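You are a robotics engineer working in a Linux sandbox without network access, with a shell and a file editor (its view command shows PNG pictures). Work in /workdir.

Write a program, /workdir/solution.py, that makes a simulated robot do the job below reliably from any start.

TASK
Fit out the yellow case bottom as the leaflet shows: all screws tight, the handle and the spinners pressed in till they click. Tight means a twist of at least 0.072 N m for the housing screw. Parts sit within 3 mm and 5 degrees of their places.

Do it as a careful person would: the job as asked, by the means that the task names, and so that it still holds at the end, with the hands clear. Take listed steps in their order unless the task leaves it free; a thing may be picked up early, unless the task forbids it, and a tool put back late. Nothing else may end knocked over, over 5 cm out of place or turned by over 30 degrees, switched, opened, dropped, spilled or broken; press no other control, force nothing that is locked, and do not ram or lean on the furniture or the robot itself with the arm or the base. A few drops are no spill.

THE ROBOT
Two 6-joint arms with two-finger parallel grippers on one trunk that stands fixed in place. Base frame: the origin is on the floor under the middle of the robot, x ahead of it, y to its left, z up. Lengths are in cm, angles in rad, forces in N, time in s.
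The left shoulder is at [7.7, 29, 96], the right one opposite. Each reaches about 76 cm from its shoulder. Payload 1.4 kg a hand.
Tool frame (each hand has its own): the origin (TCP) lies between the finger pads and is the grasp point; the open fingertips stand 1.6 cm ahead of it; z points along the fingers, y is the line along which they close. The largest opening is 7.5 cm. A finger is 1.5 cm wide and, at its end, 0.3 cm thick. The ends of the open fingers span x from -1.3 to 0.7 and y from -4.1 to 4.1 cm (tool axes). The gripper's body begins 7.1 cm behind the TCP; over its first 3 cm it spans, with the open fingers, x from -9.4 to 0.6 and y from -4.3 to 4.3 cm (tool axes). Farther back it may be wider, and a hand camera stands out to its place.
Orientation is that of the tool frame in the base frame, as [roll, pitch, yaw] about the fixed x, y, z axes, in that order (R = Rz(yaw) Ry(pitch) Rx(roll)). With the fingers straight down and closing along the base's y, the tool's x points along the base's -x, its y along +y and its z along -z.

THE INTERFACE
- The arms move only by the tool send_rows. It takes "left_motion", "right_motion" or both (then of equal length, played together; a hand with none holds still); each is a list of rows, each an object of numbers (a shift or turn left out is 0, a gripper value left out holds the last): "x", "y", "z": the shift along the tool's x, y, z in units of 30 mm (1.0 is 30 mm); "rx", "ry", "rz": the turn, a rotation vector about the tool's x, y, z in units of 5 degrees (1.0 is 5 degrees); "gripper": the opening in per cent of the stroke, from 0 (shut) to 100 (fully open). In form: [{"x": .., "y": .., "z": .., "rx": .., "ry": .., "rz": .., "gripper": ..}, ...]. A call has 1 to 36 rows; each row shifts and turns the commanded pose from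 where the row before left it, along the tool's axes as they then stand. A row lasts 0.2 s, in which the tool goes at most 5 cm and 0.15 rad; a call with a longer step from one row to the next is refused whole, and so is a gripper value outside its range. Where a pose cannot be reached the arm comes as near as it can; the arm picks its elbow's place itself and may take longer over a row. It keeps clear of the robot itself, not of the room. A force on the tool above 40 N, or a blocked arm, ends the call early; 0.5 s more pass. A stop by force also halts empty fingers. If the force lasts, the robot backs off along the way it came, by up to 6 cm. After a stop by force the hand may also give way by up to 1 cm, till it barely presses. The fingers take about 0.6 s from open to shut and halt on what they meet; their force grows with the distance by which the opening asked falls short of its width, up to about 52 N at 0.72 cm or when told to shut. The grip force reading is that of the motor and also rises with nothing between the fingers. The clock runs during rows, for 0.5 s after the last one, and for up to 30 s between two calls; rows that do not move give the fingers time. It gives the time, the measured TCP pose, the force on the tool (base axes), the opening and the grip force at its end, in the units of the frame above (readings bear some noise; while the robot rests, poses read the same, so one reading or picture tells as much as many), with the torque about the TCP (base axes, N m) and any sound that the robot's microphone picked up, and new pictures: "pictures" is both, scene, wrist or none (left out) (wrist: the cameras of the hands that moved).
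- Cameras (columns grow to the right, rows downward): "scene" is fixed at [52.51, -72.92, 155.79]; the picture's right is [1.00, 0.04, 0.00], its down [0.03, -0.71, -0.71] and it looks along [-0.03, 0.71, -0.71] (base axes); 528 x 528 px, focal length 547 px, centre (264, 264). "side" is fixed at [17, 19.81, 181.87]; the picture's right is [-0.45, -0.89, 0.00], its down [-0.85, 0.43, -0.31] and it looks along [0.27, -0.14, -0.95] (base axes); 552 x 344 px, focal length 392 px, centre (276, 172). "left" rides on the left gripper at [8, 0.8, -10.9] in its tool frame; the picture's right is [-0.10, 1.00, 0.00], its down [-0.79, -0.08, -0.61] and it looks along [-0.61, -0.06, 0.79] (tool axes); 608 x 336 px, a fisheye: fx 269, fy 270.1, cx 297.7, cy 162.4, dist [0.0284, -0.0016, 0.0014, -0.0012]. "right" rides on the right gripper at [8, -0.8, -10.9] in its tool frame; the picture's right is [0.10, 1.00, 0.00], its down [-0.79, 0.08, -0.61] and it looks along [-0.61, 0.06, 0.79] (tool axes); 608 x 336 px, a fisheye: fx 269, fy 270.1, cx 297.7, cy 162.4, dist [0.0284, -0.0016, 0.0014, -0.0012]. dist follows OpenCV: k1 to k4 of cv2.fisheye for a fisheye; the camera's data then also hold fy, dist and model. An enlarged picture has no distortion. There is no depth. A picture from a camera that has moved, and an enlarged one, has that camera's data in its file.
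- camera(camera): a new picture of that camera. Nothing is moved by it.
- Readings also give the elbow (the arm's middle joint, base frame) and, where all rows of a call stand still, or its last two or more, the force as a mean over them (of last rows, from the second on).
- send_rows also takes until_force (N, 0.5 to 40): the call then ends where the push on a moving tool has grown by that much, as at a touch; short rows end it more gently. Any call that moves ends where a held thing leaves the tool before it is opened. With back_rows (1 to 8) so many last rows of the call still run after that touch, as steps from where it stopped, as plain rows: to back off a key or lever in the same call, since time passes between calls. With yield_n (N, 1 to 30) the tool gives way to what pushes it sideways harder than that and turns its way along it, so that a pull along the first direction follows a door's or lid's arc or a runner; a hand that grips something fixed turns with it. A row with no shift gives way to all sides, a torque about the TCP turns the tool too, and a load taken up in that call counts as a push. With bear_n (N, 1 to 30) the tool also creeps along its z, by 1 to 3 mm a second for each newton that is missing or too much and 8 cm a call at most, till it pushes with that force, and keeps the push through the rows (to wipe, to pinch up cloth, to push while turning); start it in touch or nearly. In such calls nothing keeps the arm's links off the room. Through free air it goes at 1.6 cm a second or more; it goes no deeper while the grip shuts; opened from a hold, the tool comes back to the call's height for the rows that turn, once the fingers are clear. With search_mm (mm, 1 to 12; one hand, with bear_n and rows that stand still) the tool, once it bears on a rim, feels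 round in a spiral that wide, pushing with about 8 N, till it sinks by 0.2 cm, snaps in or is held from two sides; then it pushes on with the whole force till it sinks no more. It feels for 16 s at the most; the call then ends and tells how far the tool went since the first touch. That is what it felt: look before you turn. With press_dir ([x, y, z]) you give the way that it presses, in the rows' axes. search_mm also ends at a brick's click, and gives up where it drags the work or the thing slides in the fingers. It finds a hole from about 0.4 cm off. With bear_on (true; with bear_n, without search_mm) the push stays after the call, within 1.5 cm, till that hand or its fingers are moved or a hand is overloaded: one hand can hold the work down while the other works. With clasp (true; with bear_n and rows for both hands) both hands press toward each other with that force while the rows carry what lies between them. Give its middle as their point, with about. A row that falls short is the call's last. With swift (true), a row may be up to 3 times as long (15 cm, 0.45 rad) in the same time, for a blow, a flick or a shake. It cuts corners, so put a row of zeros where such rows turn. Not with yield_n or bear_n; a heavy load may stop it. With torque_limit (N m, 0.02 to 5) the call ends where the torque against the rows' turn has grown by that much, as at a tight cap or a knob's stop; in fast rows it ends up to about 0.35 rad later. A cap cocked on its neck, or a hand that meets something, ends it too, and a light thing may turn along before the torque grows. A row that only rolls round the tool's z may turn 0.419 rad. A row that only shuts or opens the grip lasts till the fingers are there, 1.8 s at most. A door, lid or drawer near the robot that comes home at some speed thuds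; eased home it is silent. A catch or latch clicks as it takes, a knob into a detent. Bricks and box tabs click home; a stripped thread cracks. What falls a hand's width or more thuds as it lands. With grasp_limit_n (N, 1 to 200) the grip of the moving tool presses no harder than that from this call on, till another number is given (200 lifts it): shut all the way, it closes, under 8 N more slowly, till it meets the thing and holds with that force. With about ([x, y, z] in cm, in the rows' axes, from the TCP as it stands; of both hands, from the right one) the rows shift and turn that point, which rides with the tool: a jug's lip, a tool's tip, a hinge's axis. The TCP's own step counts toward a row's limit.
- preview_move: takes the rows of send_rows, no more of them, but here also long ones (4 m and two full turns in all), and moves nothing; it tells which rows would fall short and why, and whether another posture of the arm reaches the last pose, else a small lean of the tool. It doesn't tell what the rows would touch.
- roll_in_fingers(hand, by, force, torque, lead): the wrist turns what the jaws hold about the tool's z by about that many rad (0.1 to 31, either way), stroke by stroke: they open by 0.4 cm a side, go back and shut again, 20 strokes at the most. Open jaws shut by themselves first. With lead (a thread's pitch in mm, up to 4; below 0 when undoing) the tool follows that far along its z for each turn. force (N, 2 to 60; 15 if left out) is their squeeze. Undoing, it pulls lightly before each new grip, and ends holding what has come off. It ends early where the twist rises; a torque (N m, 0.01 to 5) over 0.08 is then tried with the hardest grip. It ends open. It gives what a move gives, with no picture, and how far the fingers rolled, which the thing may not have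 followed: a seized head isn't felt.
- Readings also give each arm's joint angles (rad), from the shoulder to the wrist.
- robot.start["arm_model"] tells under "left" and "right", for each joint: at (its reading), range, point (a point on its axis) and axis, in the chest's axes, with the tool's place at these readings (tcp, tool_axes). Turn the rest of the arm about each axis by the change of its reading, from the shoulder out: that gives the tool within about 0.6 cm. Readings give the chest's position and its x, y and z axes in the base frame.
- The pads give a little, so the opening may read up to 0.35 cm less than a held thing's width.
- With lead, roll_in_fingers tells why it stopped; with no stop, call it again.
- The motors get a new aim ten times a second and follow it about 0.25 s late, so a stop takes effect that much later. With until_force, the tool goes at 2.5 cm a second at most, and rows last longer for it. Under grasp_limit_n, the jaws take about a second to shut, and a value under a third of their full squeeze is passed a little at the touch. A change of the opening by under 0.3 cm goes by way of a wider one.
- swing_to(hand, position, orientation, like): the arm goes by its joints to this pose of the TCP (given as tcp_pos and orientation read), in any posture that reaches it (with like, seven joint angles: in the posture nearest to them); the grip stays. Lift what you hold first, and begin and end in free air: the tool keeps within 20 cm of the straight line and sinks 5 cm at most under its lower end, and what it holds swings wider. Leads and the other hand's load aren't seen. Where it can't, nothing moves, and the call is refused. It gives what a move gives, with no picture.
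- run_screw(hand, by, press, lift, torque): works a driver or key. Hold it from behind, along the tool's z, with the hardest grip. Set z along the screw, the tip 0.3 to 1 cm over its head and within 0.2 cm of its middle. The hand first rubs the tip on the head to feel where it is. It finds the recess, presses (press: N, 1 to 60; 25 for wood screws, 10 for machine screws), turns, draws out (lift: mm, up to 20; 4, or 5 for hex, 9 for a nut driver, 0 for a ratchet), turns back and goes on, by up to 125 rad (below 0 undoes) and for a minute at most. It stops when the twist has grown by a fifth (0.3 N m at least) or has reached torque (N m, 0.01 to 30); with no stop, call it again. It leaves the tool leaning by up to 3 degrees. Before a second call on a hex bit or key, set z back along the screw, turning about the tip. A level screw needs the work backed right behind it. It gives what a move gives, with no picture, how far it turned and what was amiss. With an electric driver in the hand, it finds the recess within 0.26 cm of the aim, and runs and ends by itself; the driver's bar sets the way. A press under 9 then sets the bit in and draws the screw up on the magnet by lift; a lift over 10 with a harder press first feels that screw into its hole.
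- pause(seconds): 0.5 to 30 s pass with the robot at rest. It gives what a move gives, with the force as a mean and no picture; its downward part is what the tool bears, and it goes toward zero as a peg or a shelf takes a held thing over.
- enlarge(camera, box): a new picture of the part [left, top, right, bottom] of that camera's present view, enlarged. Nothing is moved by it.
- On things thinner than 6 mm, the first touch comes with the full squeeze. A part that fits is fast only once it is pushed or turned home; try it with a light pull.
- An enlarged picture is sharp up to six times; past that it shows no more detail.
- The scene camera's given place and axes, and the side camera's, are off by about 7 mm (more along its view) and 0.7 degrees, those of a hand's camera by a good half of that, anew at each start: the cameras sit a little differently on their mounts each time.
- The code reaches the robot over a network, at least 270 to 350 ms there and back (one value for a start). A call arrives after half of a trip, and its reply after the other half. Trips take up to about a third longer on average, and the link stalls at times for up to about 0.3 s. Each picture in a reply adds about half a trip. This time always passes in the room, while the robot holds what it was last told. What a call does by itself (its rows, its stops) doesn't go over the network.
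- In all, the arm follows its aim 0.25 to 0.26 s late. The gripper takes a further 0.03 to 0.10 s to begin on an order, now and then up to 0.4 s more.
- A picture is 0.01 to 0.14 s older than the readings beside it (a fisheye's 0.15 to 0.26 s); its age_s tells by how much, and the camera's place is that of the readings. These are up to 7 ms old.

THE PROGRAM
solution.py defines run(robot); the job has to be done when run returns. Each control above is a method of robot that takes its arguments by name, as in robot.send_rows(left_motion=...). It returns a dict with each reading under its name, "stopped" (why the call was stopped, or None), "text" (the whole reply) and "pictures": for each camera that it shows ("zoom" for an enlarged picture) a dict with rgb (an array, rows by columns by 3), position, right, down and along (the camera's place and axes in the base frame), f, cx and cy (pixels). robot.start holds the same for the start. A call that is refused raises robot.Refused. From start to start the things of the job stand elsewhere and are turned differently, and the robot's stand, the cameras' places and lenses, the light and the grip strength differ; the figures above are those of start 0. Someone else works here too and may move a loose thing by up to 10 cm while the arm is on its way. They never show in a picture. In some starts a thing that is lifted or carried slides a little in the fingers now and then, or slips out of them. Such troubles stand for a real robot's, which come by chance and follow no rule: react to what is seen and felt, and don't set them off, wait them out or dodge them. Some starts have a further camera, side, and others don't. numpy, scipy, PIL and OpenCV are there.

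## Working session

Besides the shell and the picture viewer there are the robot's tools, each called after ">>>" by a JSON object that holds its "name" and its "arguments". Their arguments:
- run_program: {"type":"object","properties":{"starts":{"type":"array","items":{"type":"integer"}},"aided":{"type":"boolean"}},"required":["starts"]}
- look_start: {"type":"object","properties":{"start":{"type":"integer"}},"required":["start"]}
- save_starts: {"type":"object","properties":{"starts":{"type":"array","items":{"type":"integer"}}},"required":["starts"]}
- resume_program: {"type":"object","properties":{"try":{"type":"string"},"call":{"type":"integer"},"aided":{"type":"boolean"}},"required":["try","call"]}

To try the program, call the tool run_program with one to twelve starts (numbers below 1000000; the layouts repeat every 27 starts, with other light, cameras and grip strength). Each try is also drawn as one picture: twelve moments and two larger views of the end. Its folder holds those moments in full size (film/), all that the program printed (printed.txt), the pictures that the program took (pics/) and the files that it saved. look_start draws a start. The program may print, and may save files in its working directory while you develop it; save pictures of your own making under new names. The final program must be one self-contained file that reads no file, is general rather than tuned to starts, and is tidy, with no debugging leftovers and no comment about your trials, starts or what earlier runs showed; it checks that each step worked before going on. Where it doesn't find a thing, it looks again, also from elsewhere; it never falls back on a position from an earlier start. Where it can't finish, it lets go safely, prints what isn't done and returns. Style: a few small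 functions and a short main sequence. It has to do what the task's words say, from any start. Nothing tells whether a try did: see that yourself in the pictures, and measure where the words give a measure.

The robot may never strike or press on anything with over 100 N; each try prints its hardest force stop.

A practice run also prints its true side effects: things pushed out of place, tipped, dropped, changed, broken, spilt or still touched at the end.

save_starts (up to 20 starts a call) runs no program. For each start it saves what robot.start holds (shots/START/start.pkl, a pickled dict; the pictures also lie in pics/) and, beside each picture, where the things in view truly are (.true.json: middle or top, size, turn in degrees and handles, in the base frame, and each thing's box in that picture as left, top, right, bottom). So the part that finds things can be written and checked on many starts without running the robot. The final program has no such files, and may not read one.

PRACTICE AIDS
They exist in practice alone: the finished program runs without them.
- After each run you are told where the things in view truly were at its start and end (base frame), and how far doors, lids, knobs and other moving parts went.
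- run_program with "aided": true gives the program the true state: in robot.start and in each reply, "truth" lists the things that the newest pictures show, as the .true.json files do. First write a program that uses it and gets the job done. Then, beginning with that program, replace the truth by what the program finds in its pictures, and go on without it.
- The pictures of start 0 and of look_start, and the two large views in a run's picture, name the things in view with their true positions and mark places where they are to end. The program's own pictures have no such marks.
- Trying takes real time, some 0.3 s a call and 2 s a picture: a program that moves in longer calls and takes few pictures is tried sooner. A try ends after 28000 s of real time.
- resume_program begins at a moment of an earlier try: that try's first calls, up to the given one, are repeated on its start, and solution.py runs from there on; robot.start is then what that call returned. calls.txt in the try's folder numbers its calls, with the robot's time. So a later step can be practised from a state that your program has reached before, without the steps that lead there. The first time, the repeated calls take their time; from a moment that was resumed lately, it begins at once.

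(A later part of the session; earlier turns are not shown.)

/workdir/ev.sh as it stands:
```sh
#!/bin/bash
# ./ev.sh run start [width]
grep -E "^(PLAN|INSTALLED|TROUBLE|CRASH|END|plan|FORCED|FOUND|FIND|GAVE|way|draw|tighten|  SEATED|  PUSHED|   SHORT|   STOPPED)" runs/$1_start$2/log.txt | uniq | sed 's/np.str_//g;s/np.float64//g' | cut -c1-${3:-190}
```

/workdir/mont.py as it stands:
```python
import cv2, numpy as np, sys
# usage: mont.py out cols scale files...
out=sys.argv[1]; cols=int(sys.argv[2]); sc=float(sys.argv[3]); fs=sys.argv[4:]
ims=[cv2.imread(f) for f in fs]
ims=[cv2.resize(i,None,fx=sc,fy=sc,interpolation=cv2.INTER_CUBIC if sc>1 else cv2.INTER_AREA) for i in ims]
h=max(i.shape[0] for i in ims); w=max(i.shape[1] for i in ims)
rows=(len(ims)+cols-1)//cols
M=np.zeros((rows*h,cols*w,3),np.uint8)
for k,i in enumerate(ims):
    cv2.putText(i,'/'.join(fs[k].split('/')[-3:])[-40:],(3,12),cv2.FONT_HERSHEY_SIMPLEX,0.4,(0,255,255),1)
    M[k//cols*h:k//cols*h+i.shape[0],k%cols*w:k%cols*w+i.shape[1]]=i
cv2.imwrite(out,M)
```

```bash
cd /workdir && for s in 30 31 32 34; do echo == $s; ./ev.sh 036 $s; done
```

```text
== 30
PLAN 1 {('bush'): [(1.0)], ('screw'): [(1.0)]}
plan housing [51.34 29.27 73.89] -> [49.43  1.54 77.89] case  left Hold tilt 24 tool z [ 0.4  -0.06 -0.91] [ 0.4   0.05 -0.91] incline -0.00 cost 3.34
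plan housing [49.32  1.35 78.04] -> [ 49.97 -10.46  78.81] case goal right Hold tilt 24 tool z [ 0.41  0.05 -0.91] [ 0.41  0.05 -0.91] incline 0.00 cost 1.66
  SEATED housing over seat -0.06 seen -0.04 clicks 0
INSTALLED housing t 268.3 setbacks 0
plan screw [ 36.81 -34.15  75.44] -> [49.65 -7.91 79.84] housing goal right Hold tilt 21 tool z [ 0.36  0.04 -0.93] [ 0.29  0.21 -0.93] incline -0.00 cost 1.50
FORCED DROP screw 1.0 [49.86 -8.21 84.03]
TROUBLE forced drop
FIND screw [49.86 -8.21 74.89]
FOUND 2.48 [50.27 -9.   79.54] lean 79 in None
TROUBLE no way to bring a screw to its place
GAVE UP screw a screw could not be fitted
plan bush [ 46.32 -21.71  75.49] -> [ 50.22 -11.65  81.23] housing goal right Hold tilt 18 tool z [ 0.31  0.01 -0.95] [ 0.27  0.15 -0.95] incline -0.00 cost 1.53
FORCED DROP bush 1.0 [ 50.49 -11.98  85.64]
TROUBLE forced drop
FIND bush [ 50.49 -11.98  74.89]
FOUND 3.29 [ 49.77 -11.73  81.72] lean 30 in None
plan bush [ 49.77 -11.73  81.72] -> [ 50.19 -11.67  81.29] housing goal right Hold tilt 0 tool z [ 0.49  0.06 -0.87] [-0.   -0.01 -1.  ] incline 0.00 cost 2.62
  SEATED bush over seat -0.08 seen -0.02 clicks 0
  PUSHED bush, seen over seat 0.08
INSTALLED bush t 536.4 setbacks 1
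plan spinner [ 54.   -32.04  76.14] -> [ 50.24 -11.78  81.38] bush goal right Hold tilt 24 tool z [ 0.36 -0.19 -0.91] [-0.05  0.4  -0.91] incline 0.03 cost 2.16
  SEATED spinner over seat 0.11 seen 0.12 clicks 1
INSTALLED spinner t 605.4 setbacks 0
END 616.7
== 31
PLAN 0 {('housing'): [(0.02897823742951335)], ('spinner'): [(0.0)], ('screw'): [(0.1955592113206436)]}
plan housing [49.02 32.62 74.13] -> [50.78  5.51 78.13] case  left Hold tilt 24 tool z [ 0.36 -0.19 -0.91] [ 0.41 -0.   -0.91] incline -0.00 cost 3.97
FORCED DROP housing 0.02897823742951335 [47.93 32.55 76.54]
TROUBLE forced drop
FIND housing [47.93 32.55 75.13]
FOUND upright [47.99 32.47 74.13] -116.87450575452495
plan housing [47.99 32.47 74.13] -> [50.78  5.51 78.13] case  left Hold tilt 30 tool z [ 0.45 -0.23 -0.87] [ 0.5  -0.   -0.87] incline 0.00 cost 4.55
plan housing [50.33  5.3  78.17] -> [62.25 -6.52 79.01] case goal right Hold tilt 39 tool z [ 0.63 -0.01 -0.78] [ 0.63 -0.   -0.78] incline -0.00 cost 2.66
  SEATED housing over seat -0.08 seen -0.00 clicks 0
INSTALLED housing t 297.9 setbacks 1
plan screw [ 40.96 -27.47  75.68] -> [62.42 -3.78 80.03] housing goal right Hold tilt 39 tool z [ 0.61 -0.13 -0.78] [ 0.57  0.26 -0.77] incline 0.00 cost 2.37
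FORCED DROP screw 0.1955592113206436 [ 43.39 -26.52  84.8 ]
TROUBLE forced drop
FIND screw [ 43.39 -26.52  75.13]
FOUND 2.61 [ 41.36 -20.36  74.57] lean 80 in None
TROUBLE no way to bring a screw to its place
GAVE UP screw a screw could not be fitted
plan bush [ 49.23 -28.93  75.76] -> [62.39 -7.63 81.4 ] housing goal right Hold tilt 39 tool z [ 0.62  0.12 -0.77] [ 0.63  0.05 -0.77] incline -0.01 cost 2.29
  SEATED bush over seat -0.20 seen -0.20 clicks 0
  PUSHED bush, seen over seat 0.03
INSTALLED bush t 540.2 setbacks 0
plan spinner [ 56.26 -32.05  76.39] -> [62.58 -7.76 81.57] bush goal right Hold tilt 42 tool z [ 0.1  -0.64 -0.76] [ 0.61  0.28 -0.74] incline -0.00 cost 2.86
FORCED DROP spinner 0.0 [ 56.53 -31.86  78.74]
TROUBLE forced drop
FIND spinner [ 56.53 -31.86  75.13]
FOUND 3.06 [ 56.58 -32.15  76.65] lean 4 in spinner rack
plan spinner [ 56.58 -32.15  76.65] -> [62.58 -7.76 81.57] bush goal right Hold tilt 45 tool z [ 0.1  -0.65 -0.75] [ 0.65  0.3  -0.7 ] incline 0.01 cost 3.16
  SEATED spinner over seat 0.00 seen 0.01 clicks 1
INSTALLED spinner t 695.5 setbacks 1
END 706.0
== 32
PLAN 2 {('spinner'): [(0.0)], ('screw'): [(1.0)]}
plan housing [50.43 37.24 74.08] -> [61.36 13.39 78.88] case goal left Hold tilt 30 tool z [ 0.49  0.1  -0.87] [ 0.5   0.   -0.87] incline 0.00 cost 1.81
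  SEATED housing over seat -0.06 seen -0.03 clicks 0
INSTALLED housing t 190.3 setbacks 0
plan screw [ 36.65 -12.96  75.63] -> [61.2  11.   80.03] housing goal left Hold tilt 33 tool z [ 0.25 -0.49 -0.84] [ 0.54 -0.09 -0.84] incline -0.00 cost 2.00
FORCED DROP screw 1.0 [61.25 10.51 84.17]
TROUBLE forced drop
FIND screw [61.25 10.51 75.08]
FOUND 3.24 [61.46 10.2  80.65] lean 3 in None
plan screw [61.46 10.2  80.65] -> [61.3  10.73 80.18] housing goal left Hold tilt 36 tool z [ 0.56 -0.1  -0.82] [ 0.58 -0.12 -0.81] incline -0.04 cost 2.60
  SEATED screw over seat 0.26 seen 0.29 clicks 0
TROUBLE the screw doesn't go home
way on (array([61.33, 11.04, 80.01]), True)
  SEATED screw over seat 0.05 seen 0.12 clicks 0
INSTALLED screw t 389.1 setbacks 2
plan bush [ 46.94 -23.33  75.68] -> [49.18 -1.42 79.26] case  right Hold tilt 24 tool z [ 0.38 -0.14 -0.91] [ 0.34  0.23 -0.91] incline -0.00 cost 3.56
plan bush [49.1  -1.26 79.32] -> [61.29 15.13 81.42] housing goal left Hold tilt 30 tool z [ 0.39 -0.31 -0.87] [ 0.49 -0.09 -0.87] incline 0.00 cost 2.22
  SEATED bush over seat -0.27 seen -0.24 clicks 0
  PUSHED bush, seen over seat 0.06
INSTALLED bush t 555.8 setbacks 0
TROUBLE no way to bring a spinner to its place
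GAVE UP spinner a spinner could not be fitted
END 578.5
== 34
PLAN 2 {('screw'): [(0.00021295980080271733)], ('spinner'): [(0.0)]}
plan housing [51.1  41.51 74.24] -> [63.77 17.93 79.04] case goal left Hold tilt 33 tool z [ 0.54  0.04 -0.84] [ 0.54 -0.01 -0.84] incline -0.00 cost 1.92
  SEATED housing over seat -0.09 seen -0.04 clicks 0
INSTALLED housing t 186.5 setbacks 0
plan screw [ 40.5  -22.15  75.79] -> [63.63 15.54 80.24] housing goal left Hold tilt 39 tool z [ 0.35 -0.52 -0.78] [ 0.62 -0.13 -0.77] incline -0.00 cost 2.49
FORCED DROP screw 0.00021295980080271733 [ 41.08 -22.08  78.57]
TROUBLE forced drop
FIND screw [ 41.08 -22.08  75.24]
FOUND 2.23 [42.44 -4.59 74.69] lean 78 in None
plan screw [42.44 -4.59 74.69] -> [35.78 46.21 74.69] table  left AnyHold tilt -66 tool z [ 0.01 -0.21 -0.98] [ 0.15 -0.15 -0.98] incline 0.00 cost 7.69
TROUBLE the screw isn't between the fingers
plan screw [42.45 -4.75 74.83] -> [35.78 46.21 74.69] table  left AnyHold tilt -60 tool z [ 0.01 -0.35 -0.94] [ 0.22 -0.22 -0.95] incline -0.00 cost 7.84
TROUBLE the screw isn't between the fingers
plan screw [42.3  -5.01 74.98] -> [35.78 46.21 74.69] table  left AnyHold tilt -72 tool z [-0.   -0.18 -0.98] [ 0.07 -0.07 -0.99] incline -0.00 cost 9.37
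TROUBLE the screw isn't between the fingers
plan screw [42.28 -5.01 74.99] -> [35.78 46.21 74.69] table  left AnyHold tilt -60 tool z [-0.01 -0.39 -0.92] [ 0.22 -0.22 -0.95] incline -0.00 cost 8.39
TROUBLE the screw isn't between the fingers
plan screw [42.06 -4.98 75.03] -> [35.78 46.21 74.69] table  left AnyHold tilt -60 tool z [-0.03 -0.37 -0.93] [ 0.22 -0.22 -0.95] incline -0.00 cost 8.96
TROUBLE the screw isn't between the fingers
plan screw [41.86 -4.97 75.02] -> [35.78 46.21 74.69] table  left AnyHold tilt -72 tool z [-0.02 -0.18 -0.98] [ 0.07 -0.07 -0.99] incline 0.00 cost 8.62
   STOPPED 607.1 stopped in row 2 (left hand): the held thing left the tool; the commanded pose is now the measured one
TROUBLE stopped in row 2 (left hand): the held thing left the tool; the commanded pose is now the measured one
plan screw [41.77 -5.   74.97] -> [35.78 46.21 74.69] table  left AnyHold tilt -78 tool z [-0.01 -0.07 -1.  ] [ 0. -0. -1.] incline 0.00 cost 8.87
TROUBLE the screw isn't between the fingers
plan screw [41.88 -5.03 74.98] -> [35.78 46.21 74.69] table  left AnyHold tilt -66 tool z [-0.03 -0.3  -0.95] [ 0.15 -0.15 -0.98] incline -0.00 cost 9.15
TROUBLE the screw isn't between the fingers
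plan screw [41.99 -5.26 75.01] -> [35.78 46.21 74.69] table  left AnyHold tilt -72 tool z [-0.02 -0.18 -0.98] [ 0.07 -0.07 -0.99] incline 0.00 cost 10.15
TROUBLE the screw isn't between the fingers
plan screw [41.84 -5.36 75.06] -> [35.78 46.21 74.69] table  left AnyHold tilt -60 tool z [-0.06 -0.41 -0.91] [ 0.22 -0.22 -0.95] incline -0.00 cost 8.72
TROUBLE the screw isn't between the fingers
plan screw [42.05 -5.44 75.09] -> [35.78 46.21 74.69] table  left AnyHold tilt -72 tool z [-0.04 -0.18 -0.98] [ 0.07 -0.07 -0.99] incline 0.00 cost 9.11
TROUBLE the screw isn't between the fingers
plan screw [41.92 -5.42 75.1 ] -> [35.78 46.21 74.69] table  left AnyHold tilt -72 tool z [-0.04 -0.19 -0.98] [ 0.07 -0.07 -0.99] incline 0.00 cost 9.17
TROUBLE the screw isn't between the fingers
GAVE UP screw a screw could not be fitted
plan bush [ 48.35 -19.6   75.64] -> [63.44 19.46 81.43] housing goal left Hold tilt 42 tool z [ 0.48 -0.47 -0.74] [ 0.67  0.01 -0.74] incline 0.00 cost 3.22
TROUBLE the bush isn't between the fingers
plan bush [ 48.38 -19.64  76.3 ] -> [63.44 19.46 81.43] housing goal left Hold tilt 42 tool z [ 0.5  -0.46 -0.74] [ 0.52 -0.42 -0.74] incline -0.01 cost 3.66
  SEATED bush over seat 0.18 seen 0.19 clicks 0
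  PUSHED bush, seen over seat 0.06
INSTALLED bush t 901.3 setbacks 1
TROUBLE no way to bring a spinner to its place
GAVE UP spinner a spinner could not be fitted
END 920.6
```

```bash
cd /workdir && for s in 35 36 37 39 41; do echo == $s; ./ev.sh 036 $s; done
```

```text
== 35
PLAN 3 {('spinner'): [(0.02636605102885606)], ('housing'): [(1.0)]}
plan housing [49.35 35.2  74.09] -> [51.84 11.52 78.89] case goal left Hold tilt 21 tool z [ 0.35  0.06 -0.93] [ 0.36 -0.01 -0.93] incline 0.00 cost 1.49
FORCED DROP housing 1.0 [51.76 11.69 82.51]
TROUBLE forced drop
FIND housing [51.76 11.69 75.09]
FOUND 3.48 [52.78 11.05 79.33] lean 5 in None
plan housing [52.78 11.05 79.33] -> [51.75 11.39 78.95] case goal left Hold tilt 18 tool z [ 0.38 -0.1  -0.92] [ 0.3  -0.01 -0.95] incline -0.03 cost 1.98
  SEATED housing over seat -0.01 seen -0.04 clicks 0
INSTALLED housing t 270.4 setbacks 1
plan bush [ 45.47 -34.36  75.69] -> [51.8  12.98 81.41] housing goal right Hold tilt 42 tool z [ 0.66  0.09 -0.74] [ 0.35  0.57 -0.74] incline 0.00 cost 2.57
  SEATED bush over seat 0.18 seen 0.19 clicks 0
  PUSHED bush, seen over seat 0.06
INSTALLED bush t 397.5 setbacks 0
plan spinner [ 52.22 -29.7   76.34] -> [51.85 13.22 81.97] bush goal right Hold tilt 45 tool z [ 0.34 -0.59 -0.73] [ 0.57  0.43 -0.7 ] incline -0.00 cost 3.03
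FORCED DROP spinner 0.02636605102885606 [ 51.42 -29.43  78.73]
TROUBLE forced drop
FIND spinner [ 51.42 -29.43  75.09]
FOUND 2.62 [ 51.61 -30.37  77.8 ] lean 50 in None
plan spinner [ 51.61 -30.37  77.8 ] -> [51.85 13.22 81.97] bush goal right Hold tilt 51 tool z [-0.   -0.02 -1.  ] [ 0.62  0.48 -0.62] incline -0.01 cost 4.29
  SEATED spinner over seat 0.02 seen 0.03 clicks 1
INSTALLED spinner t 553.2 setbacks 1
END 564.2
== 36
PLAN 0 {('screw'): [(0.8006667883562889)], ('spinner'): [(0.0)]}
plan housing [50.31 18.36 73.77] -> [49.73 -7.98 77.77] case  left Hold tilt 30 tool z [ 0.49 -0.11 -0.87] [ 0.42 -0.27 -0.87] incline -0.00 cost 3.65
plan housing [49.38 -8.05 77.96] -> [ 60.59 -20.51  78.81] case goal right Hold tilt 27 tool z [ 0.38 -0.25 -0.89] [ 0.45 -0.03 -0.89] incline -0.00 cost 1.81
  SEATED housing over seat -0.02 seen -0.05 clicks 0
INSTALLED housing t 242.7 setbacks 0
plan screw [ 39.18 -34.86  75.32] -> [ 60.9  -18.01  79.8 ] housing goal right Hold tilt 27 tool z [ 0.43 -0.14 -0.89] [ 0.44  0.1  -0.89] incline 0.00 cost 1.76
FORCED DROP screw 0.8006667883562889 [ 57.94 -23.24  85.47]
TROUBLE forced drop
FIND screw [ 57.94 -23.24  74.77]
FOUND 2.67 [ 60.81 -18.33  79.43] lean 2 in housing
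INSTALLED screw t 397.3 setbacks 1
plan bush [ 51.15 -30.44  75.38] -> [ 60.59 -21.89  81.14] housing goal right Hold tilt 27 tool z [ 0.44  0.08 -0.89] [ 0.45  0.08 -0.89] incline -0.01 cost 1.78
  SEATED bush over seat -0.10 seen -0.08 clicks 0
  PUSHED bush, seen over seat 0.08
INSTALLED bush t 498.0 setbacks 0
plan spinner [ 58.37 -33.13  76.23] -> [ 60.74 -21.99  81.61] bush  right Hold tilt 36 tool z [ 0.58  0.02 -0.81] [ 0.42  0.41 -0.81] incline 0.03 cost 4.92
FORCED DROP spinner 0.0 [ 58.1  -33.44  78.09]
TROUBLE forced drop
FIND spinner [ 58.1  -33.44  74.77]
FOUND 2.75 [ 58.7  -35.64  76.32] lean 22 in None
plan spinner [ 58.7  -35.64  76.32] -> [ 60.74 -21.99  81.61] bush  right Hold tilt 36 tool z [ 0.6  -0.28 -0.75] [ 0.42  0.41 -0.81] incline -0.37 cost 6.47
plan spinner [ 60.8  -21.86  81.54] -> [ 60.8  -21.86  81.24] bush goal right Hold tilt 39 tool z [ 0.45 -0.45 -0.77] [ 0.61  0.16 -0.77] incline 0.00 cost 3.05
TROUBLE the case isn't where it was
FIND case [55.26 -8.27 73.79]
FOUND upright [55.11 -8.04 73.77] -92.85645076195769
plan spinner [ 60.74 -21.61  81.46] -> [ 60.74 -21.61  81.16] bush goal right Hold tilt 42 tool z [ 0.47 -0.47 -0.74] [ 0.65  0.17 -0.74] incline 0.00 cost 3.12
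TROUBLE the case isn't where it was
FIND case [55.11 -8.04 73.77]
FOUND upright [55.14 -8.02 73.77] -92.91676342621096
plan spinner [ 60.76 -21.6   81.46] -> [ 60.76 -21.6   81.16] bush goal right Hold tilt 48 tool z [ 0.52 -0.52 -0.67] [ 0.72  0.19 -0.67] incline 0.00 cost 3.31
TROUBLE the case isn't where it was
FIND case [55.14 -8.02 73.77]
FOUND upright [55.15 -8.02 73.77] -92.86151661950227
plan spinner [ 60.79 -21.6   81.46] -> [ 60.79 -21.6   81.16] bush goal right Hold tilt 42 tool z [ 0.47 -0.47 -0.74] [ 0.65  0.17 -0.74] incline 0.00 cost 3.56
TROUBLE the case isn't where it was
FIND case [55.15 -8.02 73.77]
FOUND upright [55.14 -8.03 73.77] -92.90456752482187
plan spinner [ 60.76 -21.61  81.46] -> [ 60.76 -21.61  81.16] bush goal right Hold tilt 36 tool z [ 0.42 -0.41 -0.81] [ 0.57  0.15 -0.81] incline 0.00 cost 3.11
TROUBLE the case isn't where it was
FIND case [55.14 -8.03 73.77]
FOUND upright [55.13 -8.04 73.77] -92.82626487000873
plan spinner [ 60.77 -21.61  81.46] -> [ 60.77 -21.61  81.16] bush goal right Hold tilt 42 tool z [ 0.47 -0.47 -0.74] [ 0.65  0.17 -0.74] incline 0.00 cost 4.11
TROUBLE the case isn't where it was
FIND case [55.13 -8.04 73.77]
FOUND upright [55.14 -8.04 73.77] -92.86571051669702
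plan spinner [ 60.77 -21.62  81.46] -> [ 60.77 -21.62  81.16] bush goal right Hold tilt 42 tool z [ 0.47 -0.47 -0.74] [ 0.65  0.17 -0.74] incline 0.00 cost 3.28
TROUBLE the case isn't where it was
FIND case [55.14 -8.04 73.77]
FOUND upright [55.13 -8.02 73.77] -92.88136308878988
plan spinner [ 60.76 -21.6   81.46] -> [ 60.76 -21.6   81.16] bush goal right Hold tilt 39 tool z [ 0.44 -0.44 -0.78] [ 0.61  0.16 -0.78] incline 0.00 cost 2.95
TROUBLE the case isn't where it was
FIND case [55.13 -8.02 73.77]
FOUND upright [55.12 -8.02 73.77] -92.85660645169278
plan spinner [ 60.76 -21.59  81.46] -> [ 60.76 -21.59  81.16] bush goal right Hold tilt 39 tool z [ 0.44 -0.44 -0.78] [ 0.61  0.16 -0.78] incline 0.00 cost 3.69
TROUBLE the case isn't where it was
FIND case [55.12 -8.02 73.77]
FOUND upright [55.13 -8.01 73.77] -92.8940158201301
plan spinner [ 60.75 -21.59  81.46] -> [ 60.75 -21.59  81.16] bush goal right Hold tilt 42 tool z [ 0.47 -0.47 -0.74] [ 0.65  0.17 -0.74] incline 0.00 cost 3.90
TROUBLE the case isn't where it was
FIND case [55.13 -8.01 73.77]
FOUND upright [55.15 -8.03 73.77] -92.90774981674774
plan spinner [ 60.77 -21.61  81.46] -> [ 60.77 -21.61  81.16] bush goal right Hold tilt 36 tool z [ 0.42 -0.41 -0.81] [ 0.57  0.15 -0.81] incline 0.00 cost 4.06
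TROUBLE the case isn't where it was
FIND case [55.15 -8.03 73.77]
FOUND upright [55.14 -8.04 73.77] -92.90332482854268
plan spinner [ 60.76 -21.62  81.46] -> [ 60.76 -21.62  81.16] bush goal right Hold tilt 36 tool z [ 0.42 -0.41 -0.81] [ 0.57  0.15 -0.81] incline 0.00 cost 3.88
TROUBLE the case isn't where it was
GAVE UP spinner a spinner could not be fitted
END 860.7
== 37
PLAN 2 {('screw'): [(0.0)], ('housing'): [(0.0)], ('bush'): [(0.8140865130814409)]}
plan housing [52.42 40.57 73.96] -> [59.59 14.41 78.76] case goal left Hold tilt 27 tool z [ 0.39 -0.23 -0.89] [ 0.45  0.05 -0.89] incline 0.00 cost 1.78
FORCED DROP housing 0.0 [52.2  40.12 76.03]
TROUBLE forced drop
FIND housing [52.2  40.12 74.96]
FOUND upright [52.13 40.3  73.96] 58.83972014412928
plan housing [52.13 40.3  73.96] -> [59.59 14.41 78.76] case goal left Hold tilt 24 tool z [ 0.35 -0.21 -0.91] [ 0.4   0.04 -0.91] incline -0.00 cost 2.23
  SEATED housing over seat -0.08 seen -0.03 clicks 0
INSTALLED housing t 239.9 setbacks 1
plan screw [ 37.21 -24.36  75.51] -> [59.79 12.05 79.92] housing goal left Hold tilt 39 tool z [ 0.32 -0.54 -0.78] [ 0.61 -0.15 -0.78] incline 0.00 cost 2.44
FORCED DROP screw 0.0 [ 37.64 -24.42  78.35]
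TROUBLE forced drop
FIND screw [ 37.64 -24.42  74.96]
FOUND 2.57 [ 37.15 -22.97  74.97] lean 85 in None
plan screw [ 37.15 -22.97  74.97] -> [ 37.   -46.31  74.41] table  right AnyHold tilt 90 tool z [ 0.18 -0.3  -0.94] [-0.   -0.21 -0.98] incline -0.34 cost 9.54
plan screw [ 36.43 -45.74  74.41] -> [59.79 12.05 79.92] housing goal right AnyHold tilt 54 tool z [-0.    0.41 -0.91] [ 0.57  0.58 -0.58] incline -0.00 cost 4.52
  SEATED screw over seat -0.20 seen -0.15 clicks 0
INSTALLED screw t 510.8 setbacks 1
plan bush [ 45.35 -31.76  75.46] -> [49.04 -1.43 79.42] case  right Hold tilt 24 tool z [ 0.41 -0.08 -0.91] [ 0.33  0.24 -0.91] incline -0.00 cost 3.42
FORCED DROP bush 0.8140865130814409 [50.72 -8.63 83.58]
TROUBLE forced drop
FIND bush [50.72 -8.63 74.96]
FOUND 3.38 [50.76 -8.69 80.07] lean 0 in None
plan bush [50.76 -8.69 80.07] -> [59.25 16.02 81.04] housing goal left Hold tilt 39 tool z [ 0.45 -0.43 -0.78] [ 0.63 -0.05 -0.78] incline 0.00 cost 2.39
  SEATED bush over seat -0.11 seen -0.08 clicks 0
  PUSHED bush, seen over seat 0.06
INSTALLED bush t 686.2 setbacks 1
plan spinner [ 53.43 -31.36  76.04] -> [59.42 15.75 81.73] bush  right Hold tilt 57 tool z [ 0.16  0.84 -0.51] [ 0.7   0.47 -0.54] incline 0.00 cost 11.19
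TROUBLE the case isn't where it was
FIND case [54.66  1.93 73.95]
FOUND upright [54.69  1.82 73.96] -84.00476938892972
way on (array([ 53.36, -31.46,  76.02]), False)
TROUBLE no way to bring a spinner to its place
GAVE UP spinner a spinner could not be fitted
END 816.7
== 39
PLAN 2 {('screw'): [(0.0)], ('spinner'): [(0.9791587065328848)]}
plan housing [56.01 41.22 73.74] -> [63.64 12.28 78.54] case goal left Hold tilt 36 tool z [ 0.49 -0.32 -0.81] [ 0.59 -0.04 -0.81] incline 0.00 cost 2.16
  SEATED housing over seat -0.07 seen -0.03 clicks 0
INSTALLED housing t 198.0 setbacks 0
plan screw [ 41.48 -21.99  75.29] -> [63.45  9.9  79.7 ] housing goal left Hold tilt 39 tool z [ 0.38 -0.5  -0.78] [ 0.61 -0.15 -0.78] incline 0.00 cost 2.59
FORCED DROP screw 0.0 [ 41.68 -21.85  77.24]
TROUBLE forced drop
FIND screw [ 41.68 -21.85  74.74]
FOUND 2.53 [ 41.41 -21.01  75.22] lean 4 in screw rack
plan screw [ 41.41 -21.01  75.22] -> [63.45  9.9  79.7 ] housing goal left Hold tilt 42 tool z [ 0.37 -0.5  -0.78] [ 0.65 -0.16 -0.74] incline -0.02 cost 3.04
  SEATED screw over seat -0.33 seen -0.30 clicks 0
INSTALLED screw t 367.4 setbacks 1
plan bush [ 46.48 -21.69  75.35] -> [63.45 13.71 81.06] housing goal left Hold tilt 45 tool z [ 0.47 -0.54 -0.7 ] [ 0.66 -0.25 -0.71] incline 0.00 cost 3.47
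  SEATED bush over seat -0.28 seen -0.19 clicks 0
  PUSHED bush, seen over seat 0.08
INSTALLED bush t 479.7 setbacks 0
TROUBLE no way to bring a spinner to its place
GAVE UP spinner a spinner could not be fitted
END 508.1
== 41
PLAN 3 {('screw'): [(0.03299569511650783)], ('bush'): [(0.19024448266542845)]}
plan housing [53.98 42.05 74.01] -> [47.9  13.   78.81] case goal left Hold tilt 21 tool z [ 0.36 -0.01 -0.93] [ 0.36  0.03 -0.93] incline -0.00 cost 1.51
TROUBLE the housing isn't where it was
FIND housing [53.98 42.05 74.01]
FOUND upright [56.76 46.87 74.01] 79.60588658053224
plan housing [56.76 46.87 74.01] -> [47.9  13.   78.81] case goal left Hold tilt 33 tool z [ 0.54 -0.1  -0.84] [ 0.54  0.04 -0.84] incline 0.00 cost 2.21
   STOPPED 175.9 stopped in row 10 (left hand): the held thing left the tool; the commanded pose is now the measured one
TROUBLE stopped in row 10 (left hand): the held thing left the tool; the commanded pose is now the measured one
FIND housing [55.44 31.82 75.01]
FOUND upright [56.01 40.05 74.01] 102.59704870099345
plan housing [56.01 40.05 74.01] -> [47.9  13.   78.81] case goal left Hold tilt 24 tool z [ 0.4   0.09 -0.91] [ 0.41  0.03 -0.91] incline -0.00 cost 2.37
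  SEATED housing over seat -0.05 seen -0.02 clicks 0
INSTALLED housing t 257.8 setbacks 2
plan screw [ 36.49 -16.87  75.56] -> [48.04 10.64 79.95] housing goal left Hold tilt 27 tool z [ 0.23 -0.39 -0.89] [ 0.41 -0.19 -0.89] incline -0.00 cost 1.73
FORCED DROP screw 0.03299569511650783 [ 36.6  -16.76  78.53]
TROUBLE forced drop
FIND screw [ 36.6  -16.76  75.01]
FOUND 2.31 [ 37.28 -17.58  75.6 ] lean 81 in None
plan screw [ 37.28 -17.58  75.6 ] -> [48.04 10.64 79.95] housing goal right AnyHold tilt 54 tool z [-0.18  0.41 -0.89] [ 0.66  0.46 -0.59] incline -0.00 cost 4.04
  SEATED screw over seat -0.32 seen -0.28 clicks 0
INSTALLED screw t 430.2 setbacks 1
plan bush [ 43.83 -22.98  75.44] -> [47.57 14.35 81.53] housing goal right Hold tilt 39 tool z [ 0.62 -0.13 -0.78] [ 0.27  0.57 -0.78] incline -0.00 cost 2.28
FORCED DROP bush 0.19024448266542845 [ 46.66 -19.17  82.49]
TROUBLE forced drop
FIND bush [ 46.66 -19.17  75.01]
FOUND 2.90 [ 44.33 -16.36  75.52] lean 66 in None
plan bush [ 44.33 -16.36  75.52] -> [48.85 -2.07 79.05] case  right AnyHold tilt -24 tool z [ 0.53  0.4  -0.74] [ 0.28 -0.29 -0.91] incline 0.00 cost 5.51
plan bush [49.15 -1.95 79.38] -> [47.57 14.5  81.45] housing goal left Hold tilt 27 tool z [ 0.44 -0.1  -0.89] [ 0.35 -0.29 -0.89] incline 0.00 cost 1.87
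  SEATED bush over seat -0.01 seen -0.02 clicks 0
  PUSHED bush, seen over seat 0.10
INSTALLED bush t 646.3 setbacks 1
plan spinner [ 55.12 -38.33  76.19] -> [47.55 14.4  81.51] bush goal right Hold tilt 48 tool z [ 0.19 -0.7  -0.69] [ 0.75  0.04 -0.67] incline -0.00 cost 3.80
  SEATED spinner over seat 0.01 seen 0.01 clicks 1
INSTALLED spinner t 735.5 setbacks 0
END 747.1
```

```bash
cd /workdir && grep -n -B12 -m1 "TROUBLE the case" runs/036_start36/log.txt | cut -c1-200; grep -n -B8 -m1 "TROUBLE the case" runs/036_start37/log.txt | cut -c1-200; for s in 27 28 29 30 31 32 34 35 36 37 39 41; do grep -h "CASE" runs/036_start$s/log.txt | grep -o "m=[0-9.]*" | cut -c3- | sort -n | head -8 | tr '\n' ' '; echo; done
```

```text
469-   entered? [-0.05  0.05  0.99 -0.32  1.41 -0.04] depth 1.5
470-   entered? [-0.05  0.05  0.99 -0.32  1.41 -0.04] depth 1.5
471-    lower: left 0.59 -> 0.36 F [-1.3  0.3 -1.1]
472-    lower: left 0.36 -> 0.10 F [-0.3  0.3 -0.5]
473-    lower: left 0.10 -> 0.09 F [-0.6  0.6  0.1]
474-  STAGED spinner over seat 0.49 clicks 0
475-    lift [ 0.41  0.08  0.56  0.12 -1.14  0.01] F [ 1.7 -0.3  0. ] w 6.48
476-   TRUTH case bottom [54.6, -9.5, 76.6] -95.0 0 [74.0, 79.2]
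477-   TRUTH twin spinner [60.5, -24.3, 83.7] -48.0 0 [79.7, 87.6]
478-plan spinner [ 60.8  -21.86  81.54] -> [ 60.8  -21.86  81.24] bush goal right Hold tilt 39 tool z [ 0.45 -0.45 -0.77] [ 0.61  0.16 -0.77] incline 0.00 cost 3.05
479-CHECKPOINT spinner253 call 253 t 633.0
480-   fit248 CASE t=639 m=0.00 d [0. 0. 0. 0. 0. 0.] sd [0.5 0.5 0.3] 0.1s
481:TROUBLE the case isn't where it was
468-    lower: left 0.65 -> 0.45 F [-0.8 -0.2  0. ]
469-    lower: left 0.45 -> -0.19 F [-0.4  0.6  1. ]
470-   at part [-0.19  0.01 -0.19  0.37  1.47  0.04]
471-   closed 4.17 [-0.15 -0.01 -0.13  0.34  1.32  0.08] 45.5
472-    lift [-0.08  0.01 -0.37 -0.05  0.37 -0.04] F [ 0.   0.1 -1. ] w 4.17
473-   fit203 SPINNER t=726 m=0.63 d [ 0.04 -0.01  0.13  0.3  -0.27  0.55] sd [0.01 0.03 0.01] 0.4s
474-    held spinner change [ 0.04 -0.01  0.13  0.3  -0.27  0.55] w 4.17
475-   fit204 CASE t=734 m=0.00 d [0. 0. 0. 0. 0. 0.] sd [0.5 0.5 0.3] 0.1s
476:TROUBLE the case isn't where it was
0.53 0.56 0.67 0.71 0.71 0.72 0.73 0.74 
0.62 0.62 0.62 0.63 0.64 0.65 0.65 0.65 
0.59 0.60 0.65 0.67 0.67 0.67 0.68 0.69 
0.56 0.59 0.61 0.62 0.62 0.64 0.67 0.70 
0.67 0.68 0.68 0.69 0.71 0.71 0.75 0.75 
0.61 0.68 0.69 0.69 0.69 0.70 0.71 0.71 
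0.64 0.65 0.67 0.67 0.69 0.70 0.73 0.74 
0.65 0.67 0.67 0.69 0.69 0.71 0.71 0.71 
0.00 0.00 0.00 0.00 0.00 0.00 0.00 0.00 
0.00 0.65 0.67 0.74 0.75 0.75 0.76 0.76 
0.60 0.65 0.68 0.68 0.68 0.70 0.71 0.72 
0.62 0.62 0.64 0.65 0.65 0.66 0.67 0.70 
```

```bash
cd /workdir && python3 mont.py pics/m.png 3 0.8 runs/036_start36/fit248.jpg runs/036_start37/fit204.jpg runs/036_start36/fit247.jpg runs/036_start36/fit246.jpg runs/036_start36/fit243.jpg runs/036_start36/fit240.jpg
```

```text
(no output)
```

View /workdir/pics/m.png

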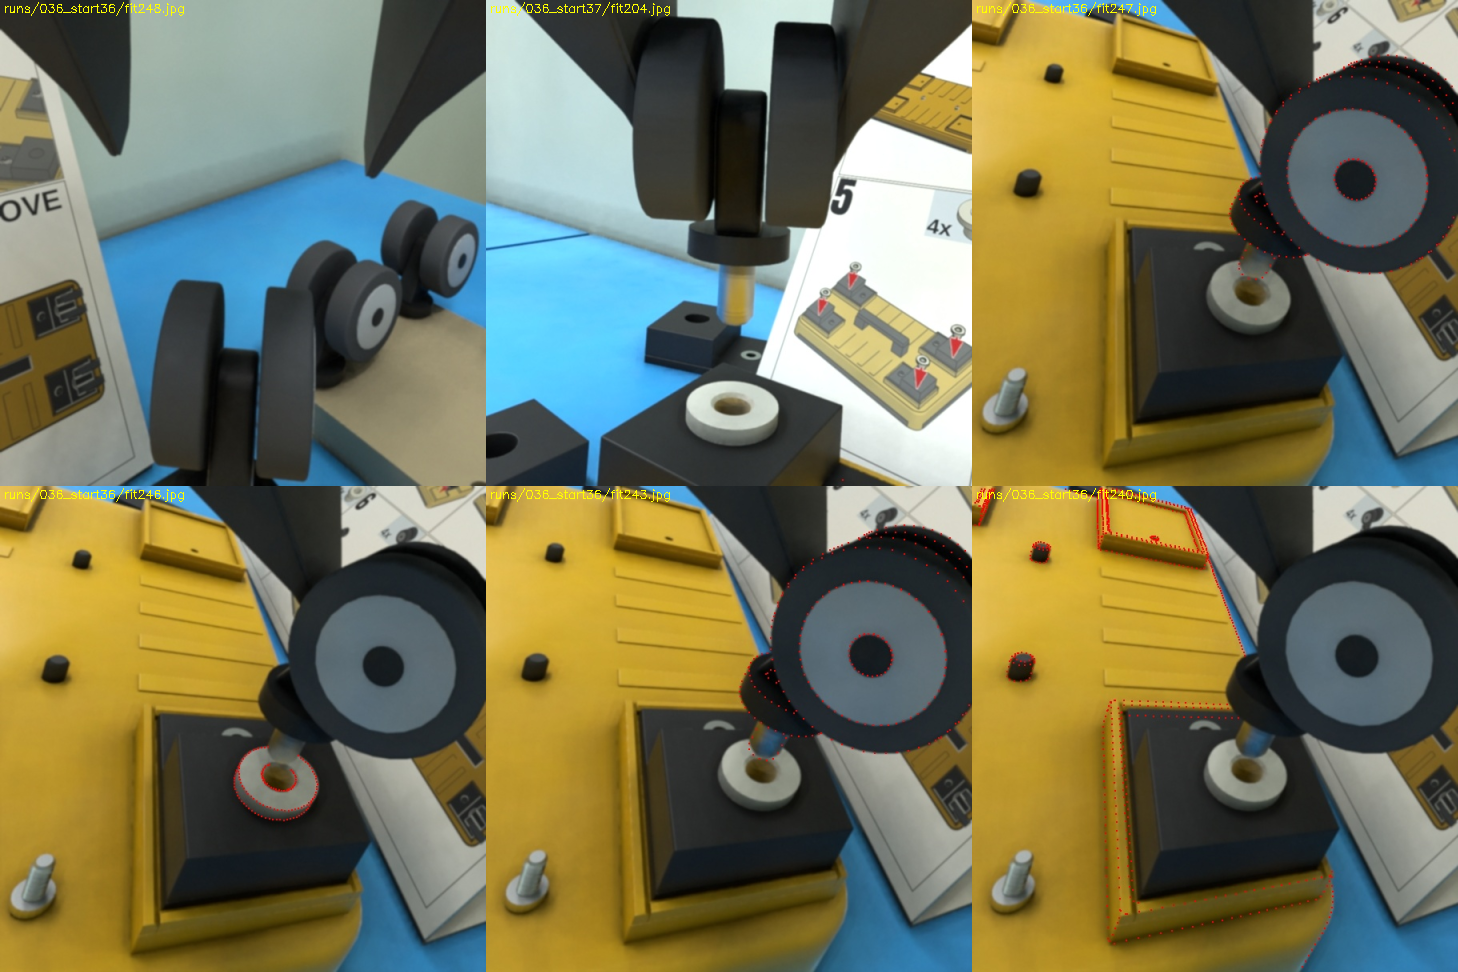

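```bash
cd /workdir && awk '/^FIND screw/{f=1} f{print} /^FOUND/{if(f)exit}' runs/036_start34/log.txt | grep -vE "fit[0-9]+ (SCREW|CASE|x|HOUSING|DRIVER|HANDLE) |TEXT" | cut -c1-150 | head -60; grep "^found" runs/036_start34/log.txt; ls runs/036_start34 | grep -E "lost|miss"
```

```text
FIND screw [ 41.08 -22.08  75.24]
   TRUTH case bottom [56.7, 4.1, 76.6] -94.0 0 [74.0, 79.2]
   TRUTH housing screw [39.4, -24.8, 75.5] -48.0 78 [74.8, 76.3]
   TRUTH housing screw [39.9, -27.4, 75.2] -82.0 0 [74.4, 76.0]
   TRUTH housing screw [40.4, -31.4, 75.2] -82.0 0 [74.4, 76.0]
   TRUTH housing screw [40.9, -35.4, 75.2] -82.0 0 [74.4, 76.0]
   candidate 0.95 0.32 [ 57.9  -23.23  75.59] lean 79
   candidate 0.90 0.52 [ 57.66 -23.74  75.54] lean 78
   candidate 0.87 0.00 [ 47.21 -26.5   75.59] lean 79
   candidate 0.86 0.00 [ 47.12 -25.88  75.57] lean 79
   candidate 0.83 0.73 [ 57.61 -23.58  76.38] lean 8
   candidate 0.90 0.44 [ 57.35 -23.54  75.65] lean 80
   candidate 0.89 0.30 [ 57.69 -23.09  75.89] lean 78
   candidate 0.85 0.12 [ 57.02 -23.19  76.32] lean 3
   candidate 0.83 0.22 [ 57.26 -23.16  75.56] lean 79
   candidate 0.76 0.06 [ 56.65 -23.49  75.72] lean 78
   candidate 0.95 0.65 [ 47.92 -32.    75.7 ] lean 76
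   candidate 0.95 0.00 [ 48.05 -10.04  75.11] lean 78
   candidate 0.94 0.00 [ 47.65 -10.54  75.18] lean 78
   candidate 0.88 0.43 [ 47.95 -31.32  75.82] lean 79
   candidate 0.87 0.00 [ 56.83 -24.01  75.35] lean 77
   candidate 1.21 0.93 [ 41.07 -23.04  75.72] lean 79
   candidate 1.11 0.00 [32.27 -0.04 74.8 ] lean 78
   candidate 0.92 0.00 [32.54 -0.49 74.59] lean 79
   candidate 0.89 0.00 [32.43  0.02 74.82] lean 79
   candidate 0.87 0.00 [ 50.76 -10.98  77.45] lean 78
   candidate 1.14 1.08 [42.4  -4.67 74.69] lean 78
   candidate 1.13 1.01 [42.36 -5.28 74.82] lean 81
   candidate 1.05 0.76 [42.57 -5.61 75.36] lean 9
   candidate 0.97 0.00 [ 57.02 -22.86  75.88] lean 78
   candidate 0.85 0.00 [ 56.85 -22.96  75.84] lean 80
   candidate 1.35 0.70 [ 54.87 -34.84  75.37] lean 80
   candidate 1.11 0.50 [ 54.86 -34.23  75.36] lean 75
   candidate 1.10 0.40 [ 48.67 -33.4   75.34] lean 81
   candidate 1.06 0.00 [ 46.28 -18.86  75.21] lean 81
   candidate 1.03 0.09 [ 48.01 -32.82  75.35] lean 76
   candidate 0.92 0.48 [ 54.91 -35.33  76.07] lean 78
   candidate 0.92 0.46 [ 54.35 -34.63  77.65] lean 6
   candidate 0.87 0.00 [ 56.93 -23.49  75.6 ] lean 78
   candidate 0.86 0.57 [ 55.44 -35.29  76.16] lean 79
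   candidate 0.75 0.00 [ 56.55 -24.24  75.55] lean 77
   candidate 0.92 0.69 [ 33.86 -25.4   74.73] lean 77
   candidate 0.89 0.78 [ 33.92 -25.8   74.74] lean 75
   candidate 0.85 0.77 [ 33.85 -28.    74.75] lean 74
   candidate 0.83 0.80 [ 33.83 -28.4   74.69] lean 77
   candidate 0.81 0.72 [ 33.38 -26.02  75.48] lean 3
   candidate 1.21 1.02 [42.44 -4.59 74.63] lean 78
   candidate 1.10 0.97 [42.39 -5.19 74.75] lean 79
   candidate 0.94 0.00 [32.63  1.47 75.5 ] lean 10
   candidate 0.93 0.00 [32.79  1.29 74.65] lean 77
   candidate 0.89 0.00 [32.64  1.51 74.77] lean 79
   candidate 1.11 0.75 [ 48.04 -33.26  75.56] lean 82
   candidate 0.90 0.74 [ 47.21 -27.9   75.69] lean 77
   candidate 0.88 0.75 [ 47.26 -28.46  75.73] lean 79
   candidate 0.87 0.72 [ 49.17 -33.48  76.53] lean 77
   candidate 0.87 0.54 [ 55.15 -30.67  75.32] lean 79
FOUND 2.23 [42.44 -4.59 74.69] lean 78 in None
found screw rack [ 41.59 -28.05  74.24] 100.46108774724074
found bush rack [ 48.91 -25.84  74.17] -83.08994262522528
found spinner rack [ 62.23 -30.6   74.13] -102.31172148411979
found housing [53.13 30.5  73.98] -94.42462452359266
found housing [51.1  41.51 74.05] 93.78532385567021
found handle [43.44 31.62 74.08] 101.70274857391607
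found housing [63.52 33.59 74.09] -81.88554223176995
found housing [76.22 36.81 74.09] 128.8723336495761
lost108.jpg
lost108.pkl
lost113.jpg
lost113.pkl
lost118.jpg
lost118.pkl
lost123.jpg
lost123.pkl
lost128.jpg
lost128.pkl
lost133.jpg
lost133.pkl
lost138.jpg
lost138.pkl
lost143.jpg
lost143.pkl
lost148.jpg
lost148.pkl
lost153.jpg
lost153.pkl
miss173.jpg
miss173.pkl
miss188.jpg
miss188.pkl
miss202.jpg
miss202.pkl
miss215.jpg
miss215.pkl
miss229.jpg
miss229.pkl
miss257.jpg
miss257.pkl
miss271.jpg
miss271.pkl
miss285.jpg
miss285.pkl
miss299.jpg
miss299.pkl
miss314.jpg
miss314.pkl
miss329.jpg
miss329.pkl
miss343.jpg
miss343.pkl
```

```bash
cd /workdir && R=runs/036_start; python3 mont.py pics/m.png 4 0.7 ${R}34/lost108.jpg ${R}34/lost113.jpg ${R}34/lost118.jpg ${R}34/miss173.jpg $(ls ${R}36/lost*.jpg | head -1) $(ls ${R}30/lost*.jpg | head -1) $(ls ${R}31/lost*.jpg | sed -n 2p) $(ls ${R}32/lost*.jpg | head -1); ls ${R}{30,31,32,36,28}/ | grep -E "(lost|miss|put).*jpg" | tr '\n' ' '
```

```text
lost105.jpg lost110.jpg lost115.jpg lost120.jpg lost125.jpg lost130.jpg lost135.jpg lost143.jpg lost148.jpg lost153.jpg lost158.jpg lost163.jpg lost168.jpg lost173.jpg lost181.jpg lost186.jpg lost310.jpg lost413.jpg lost446.jpg miss203.jpg miss218.jpg miss232.jpg put280_screw.jpg put342_handle.jpg put377_bush.jpg put440_spinner.jpg put75_housing.jpg lost132.jpg lost137.jpg lost163.jpg put104_housing.jpg put196_bush.jpg put238_spinner.jpg put71_housing.jpg lost153.jpg lost245.jpg lost67.jpg put125_housing.jpg put207_bush.jpg put279_spinner.jpg put90_housing.jpg lost105.jpg put168_screw.jpg put197_bush.jpg put233_bush.jpg put76_housing.jpg lost127.jpg lost132.jpg lost137.jpg lost142.jpg lost147.jpg lost218.jpg lost257.jpg lost263.jpg lost269.jpg lost275.jpg lost281.jpg lost287.jpg lost293.jpg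 lost299.jpg lost305.jpg lost311.jpg lost317.jpg put182_bush.jpg put251_spinner.jpg put68_housing.jpg put99_housing.jpg 
```

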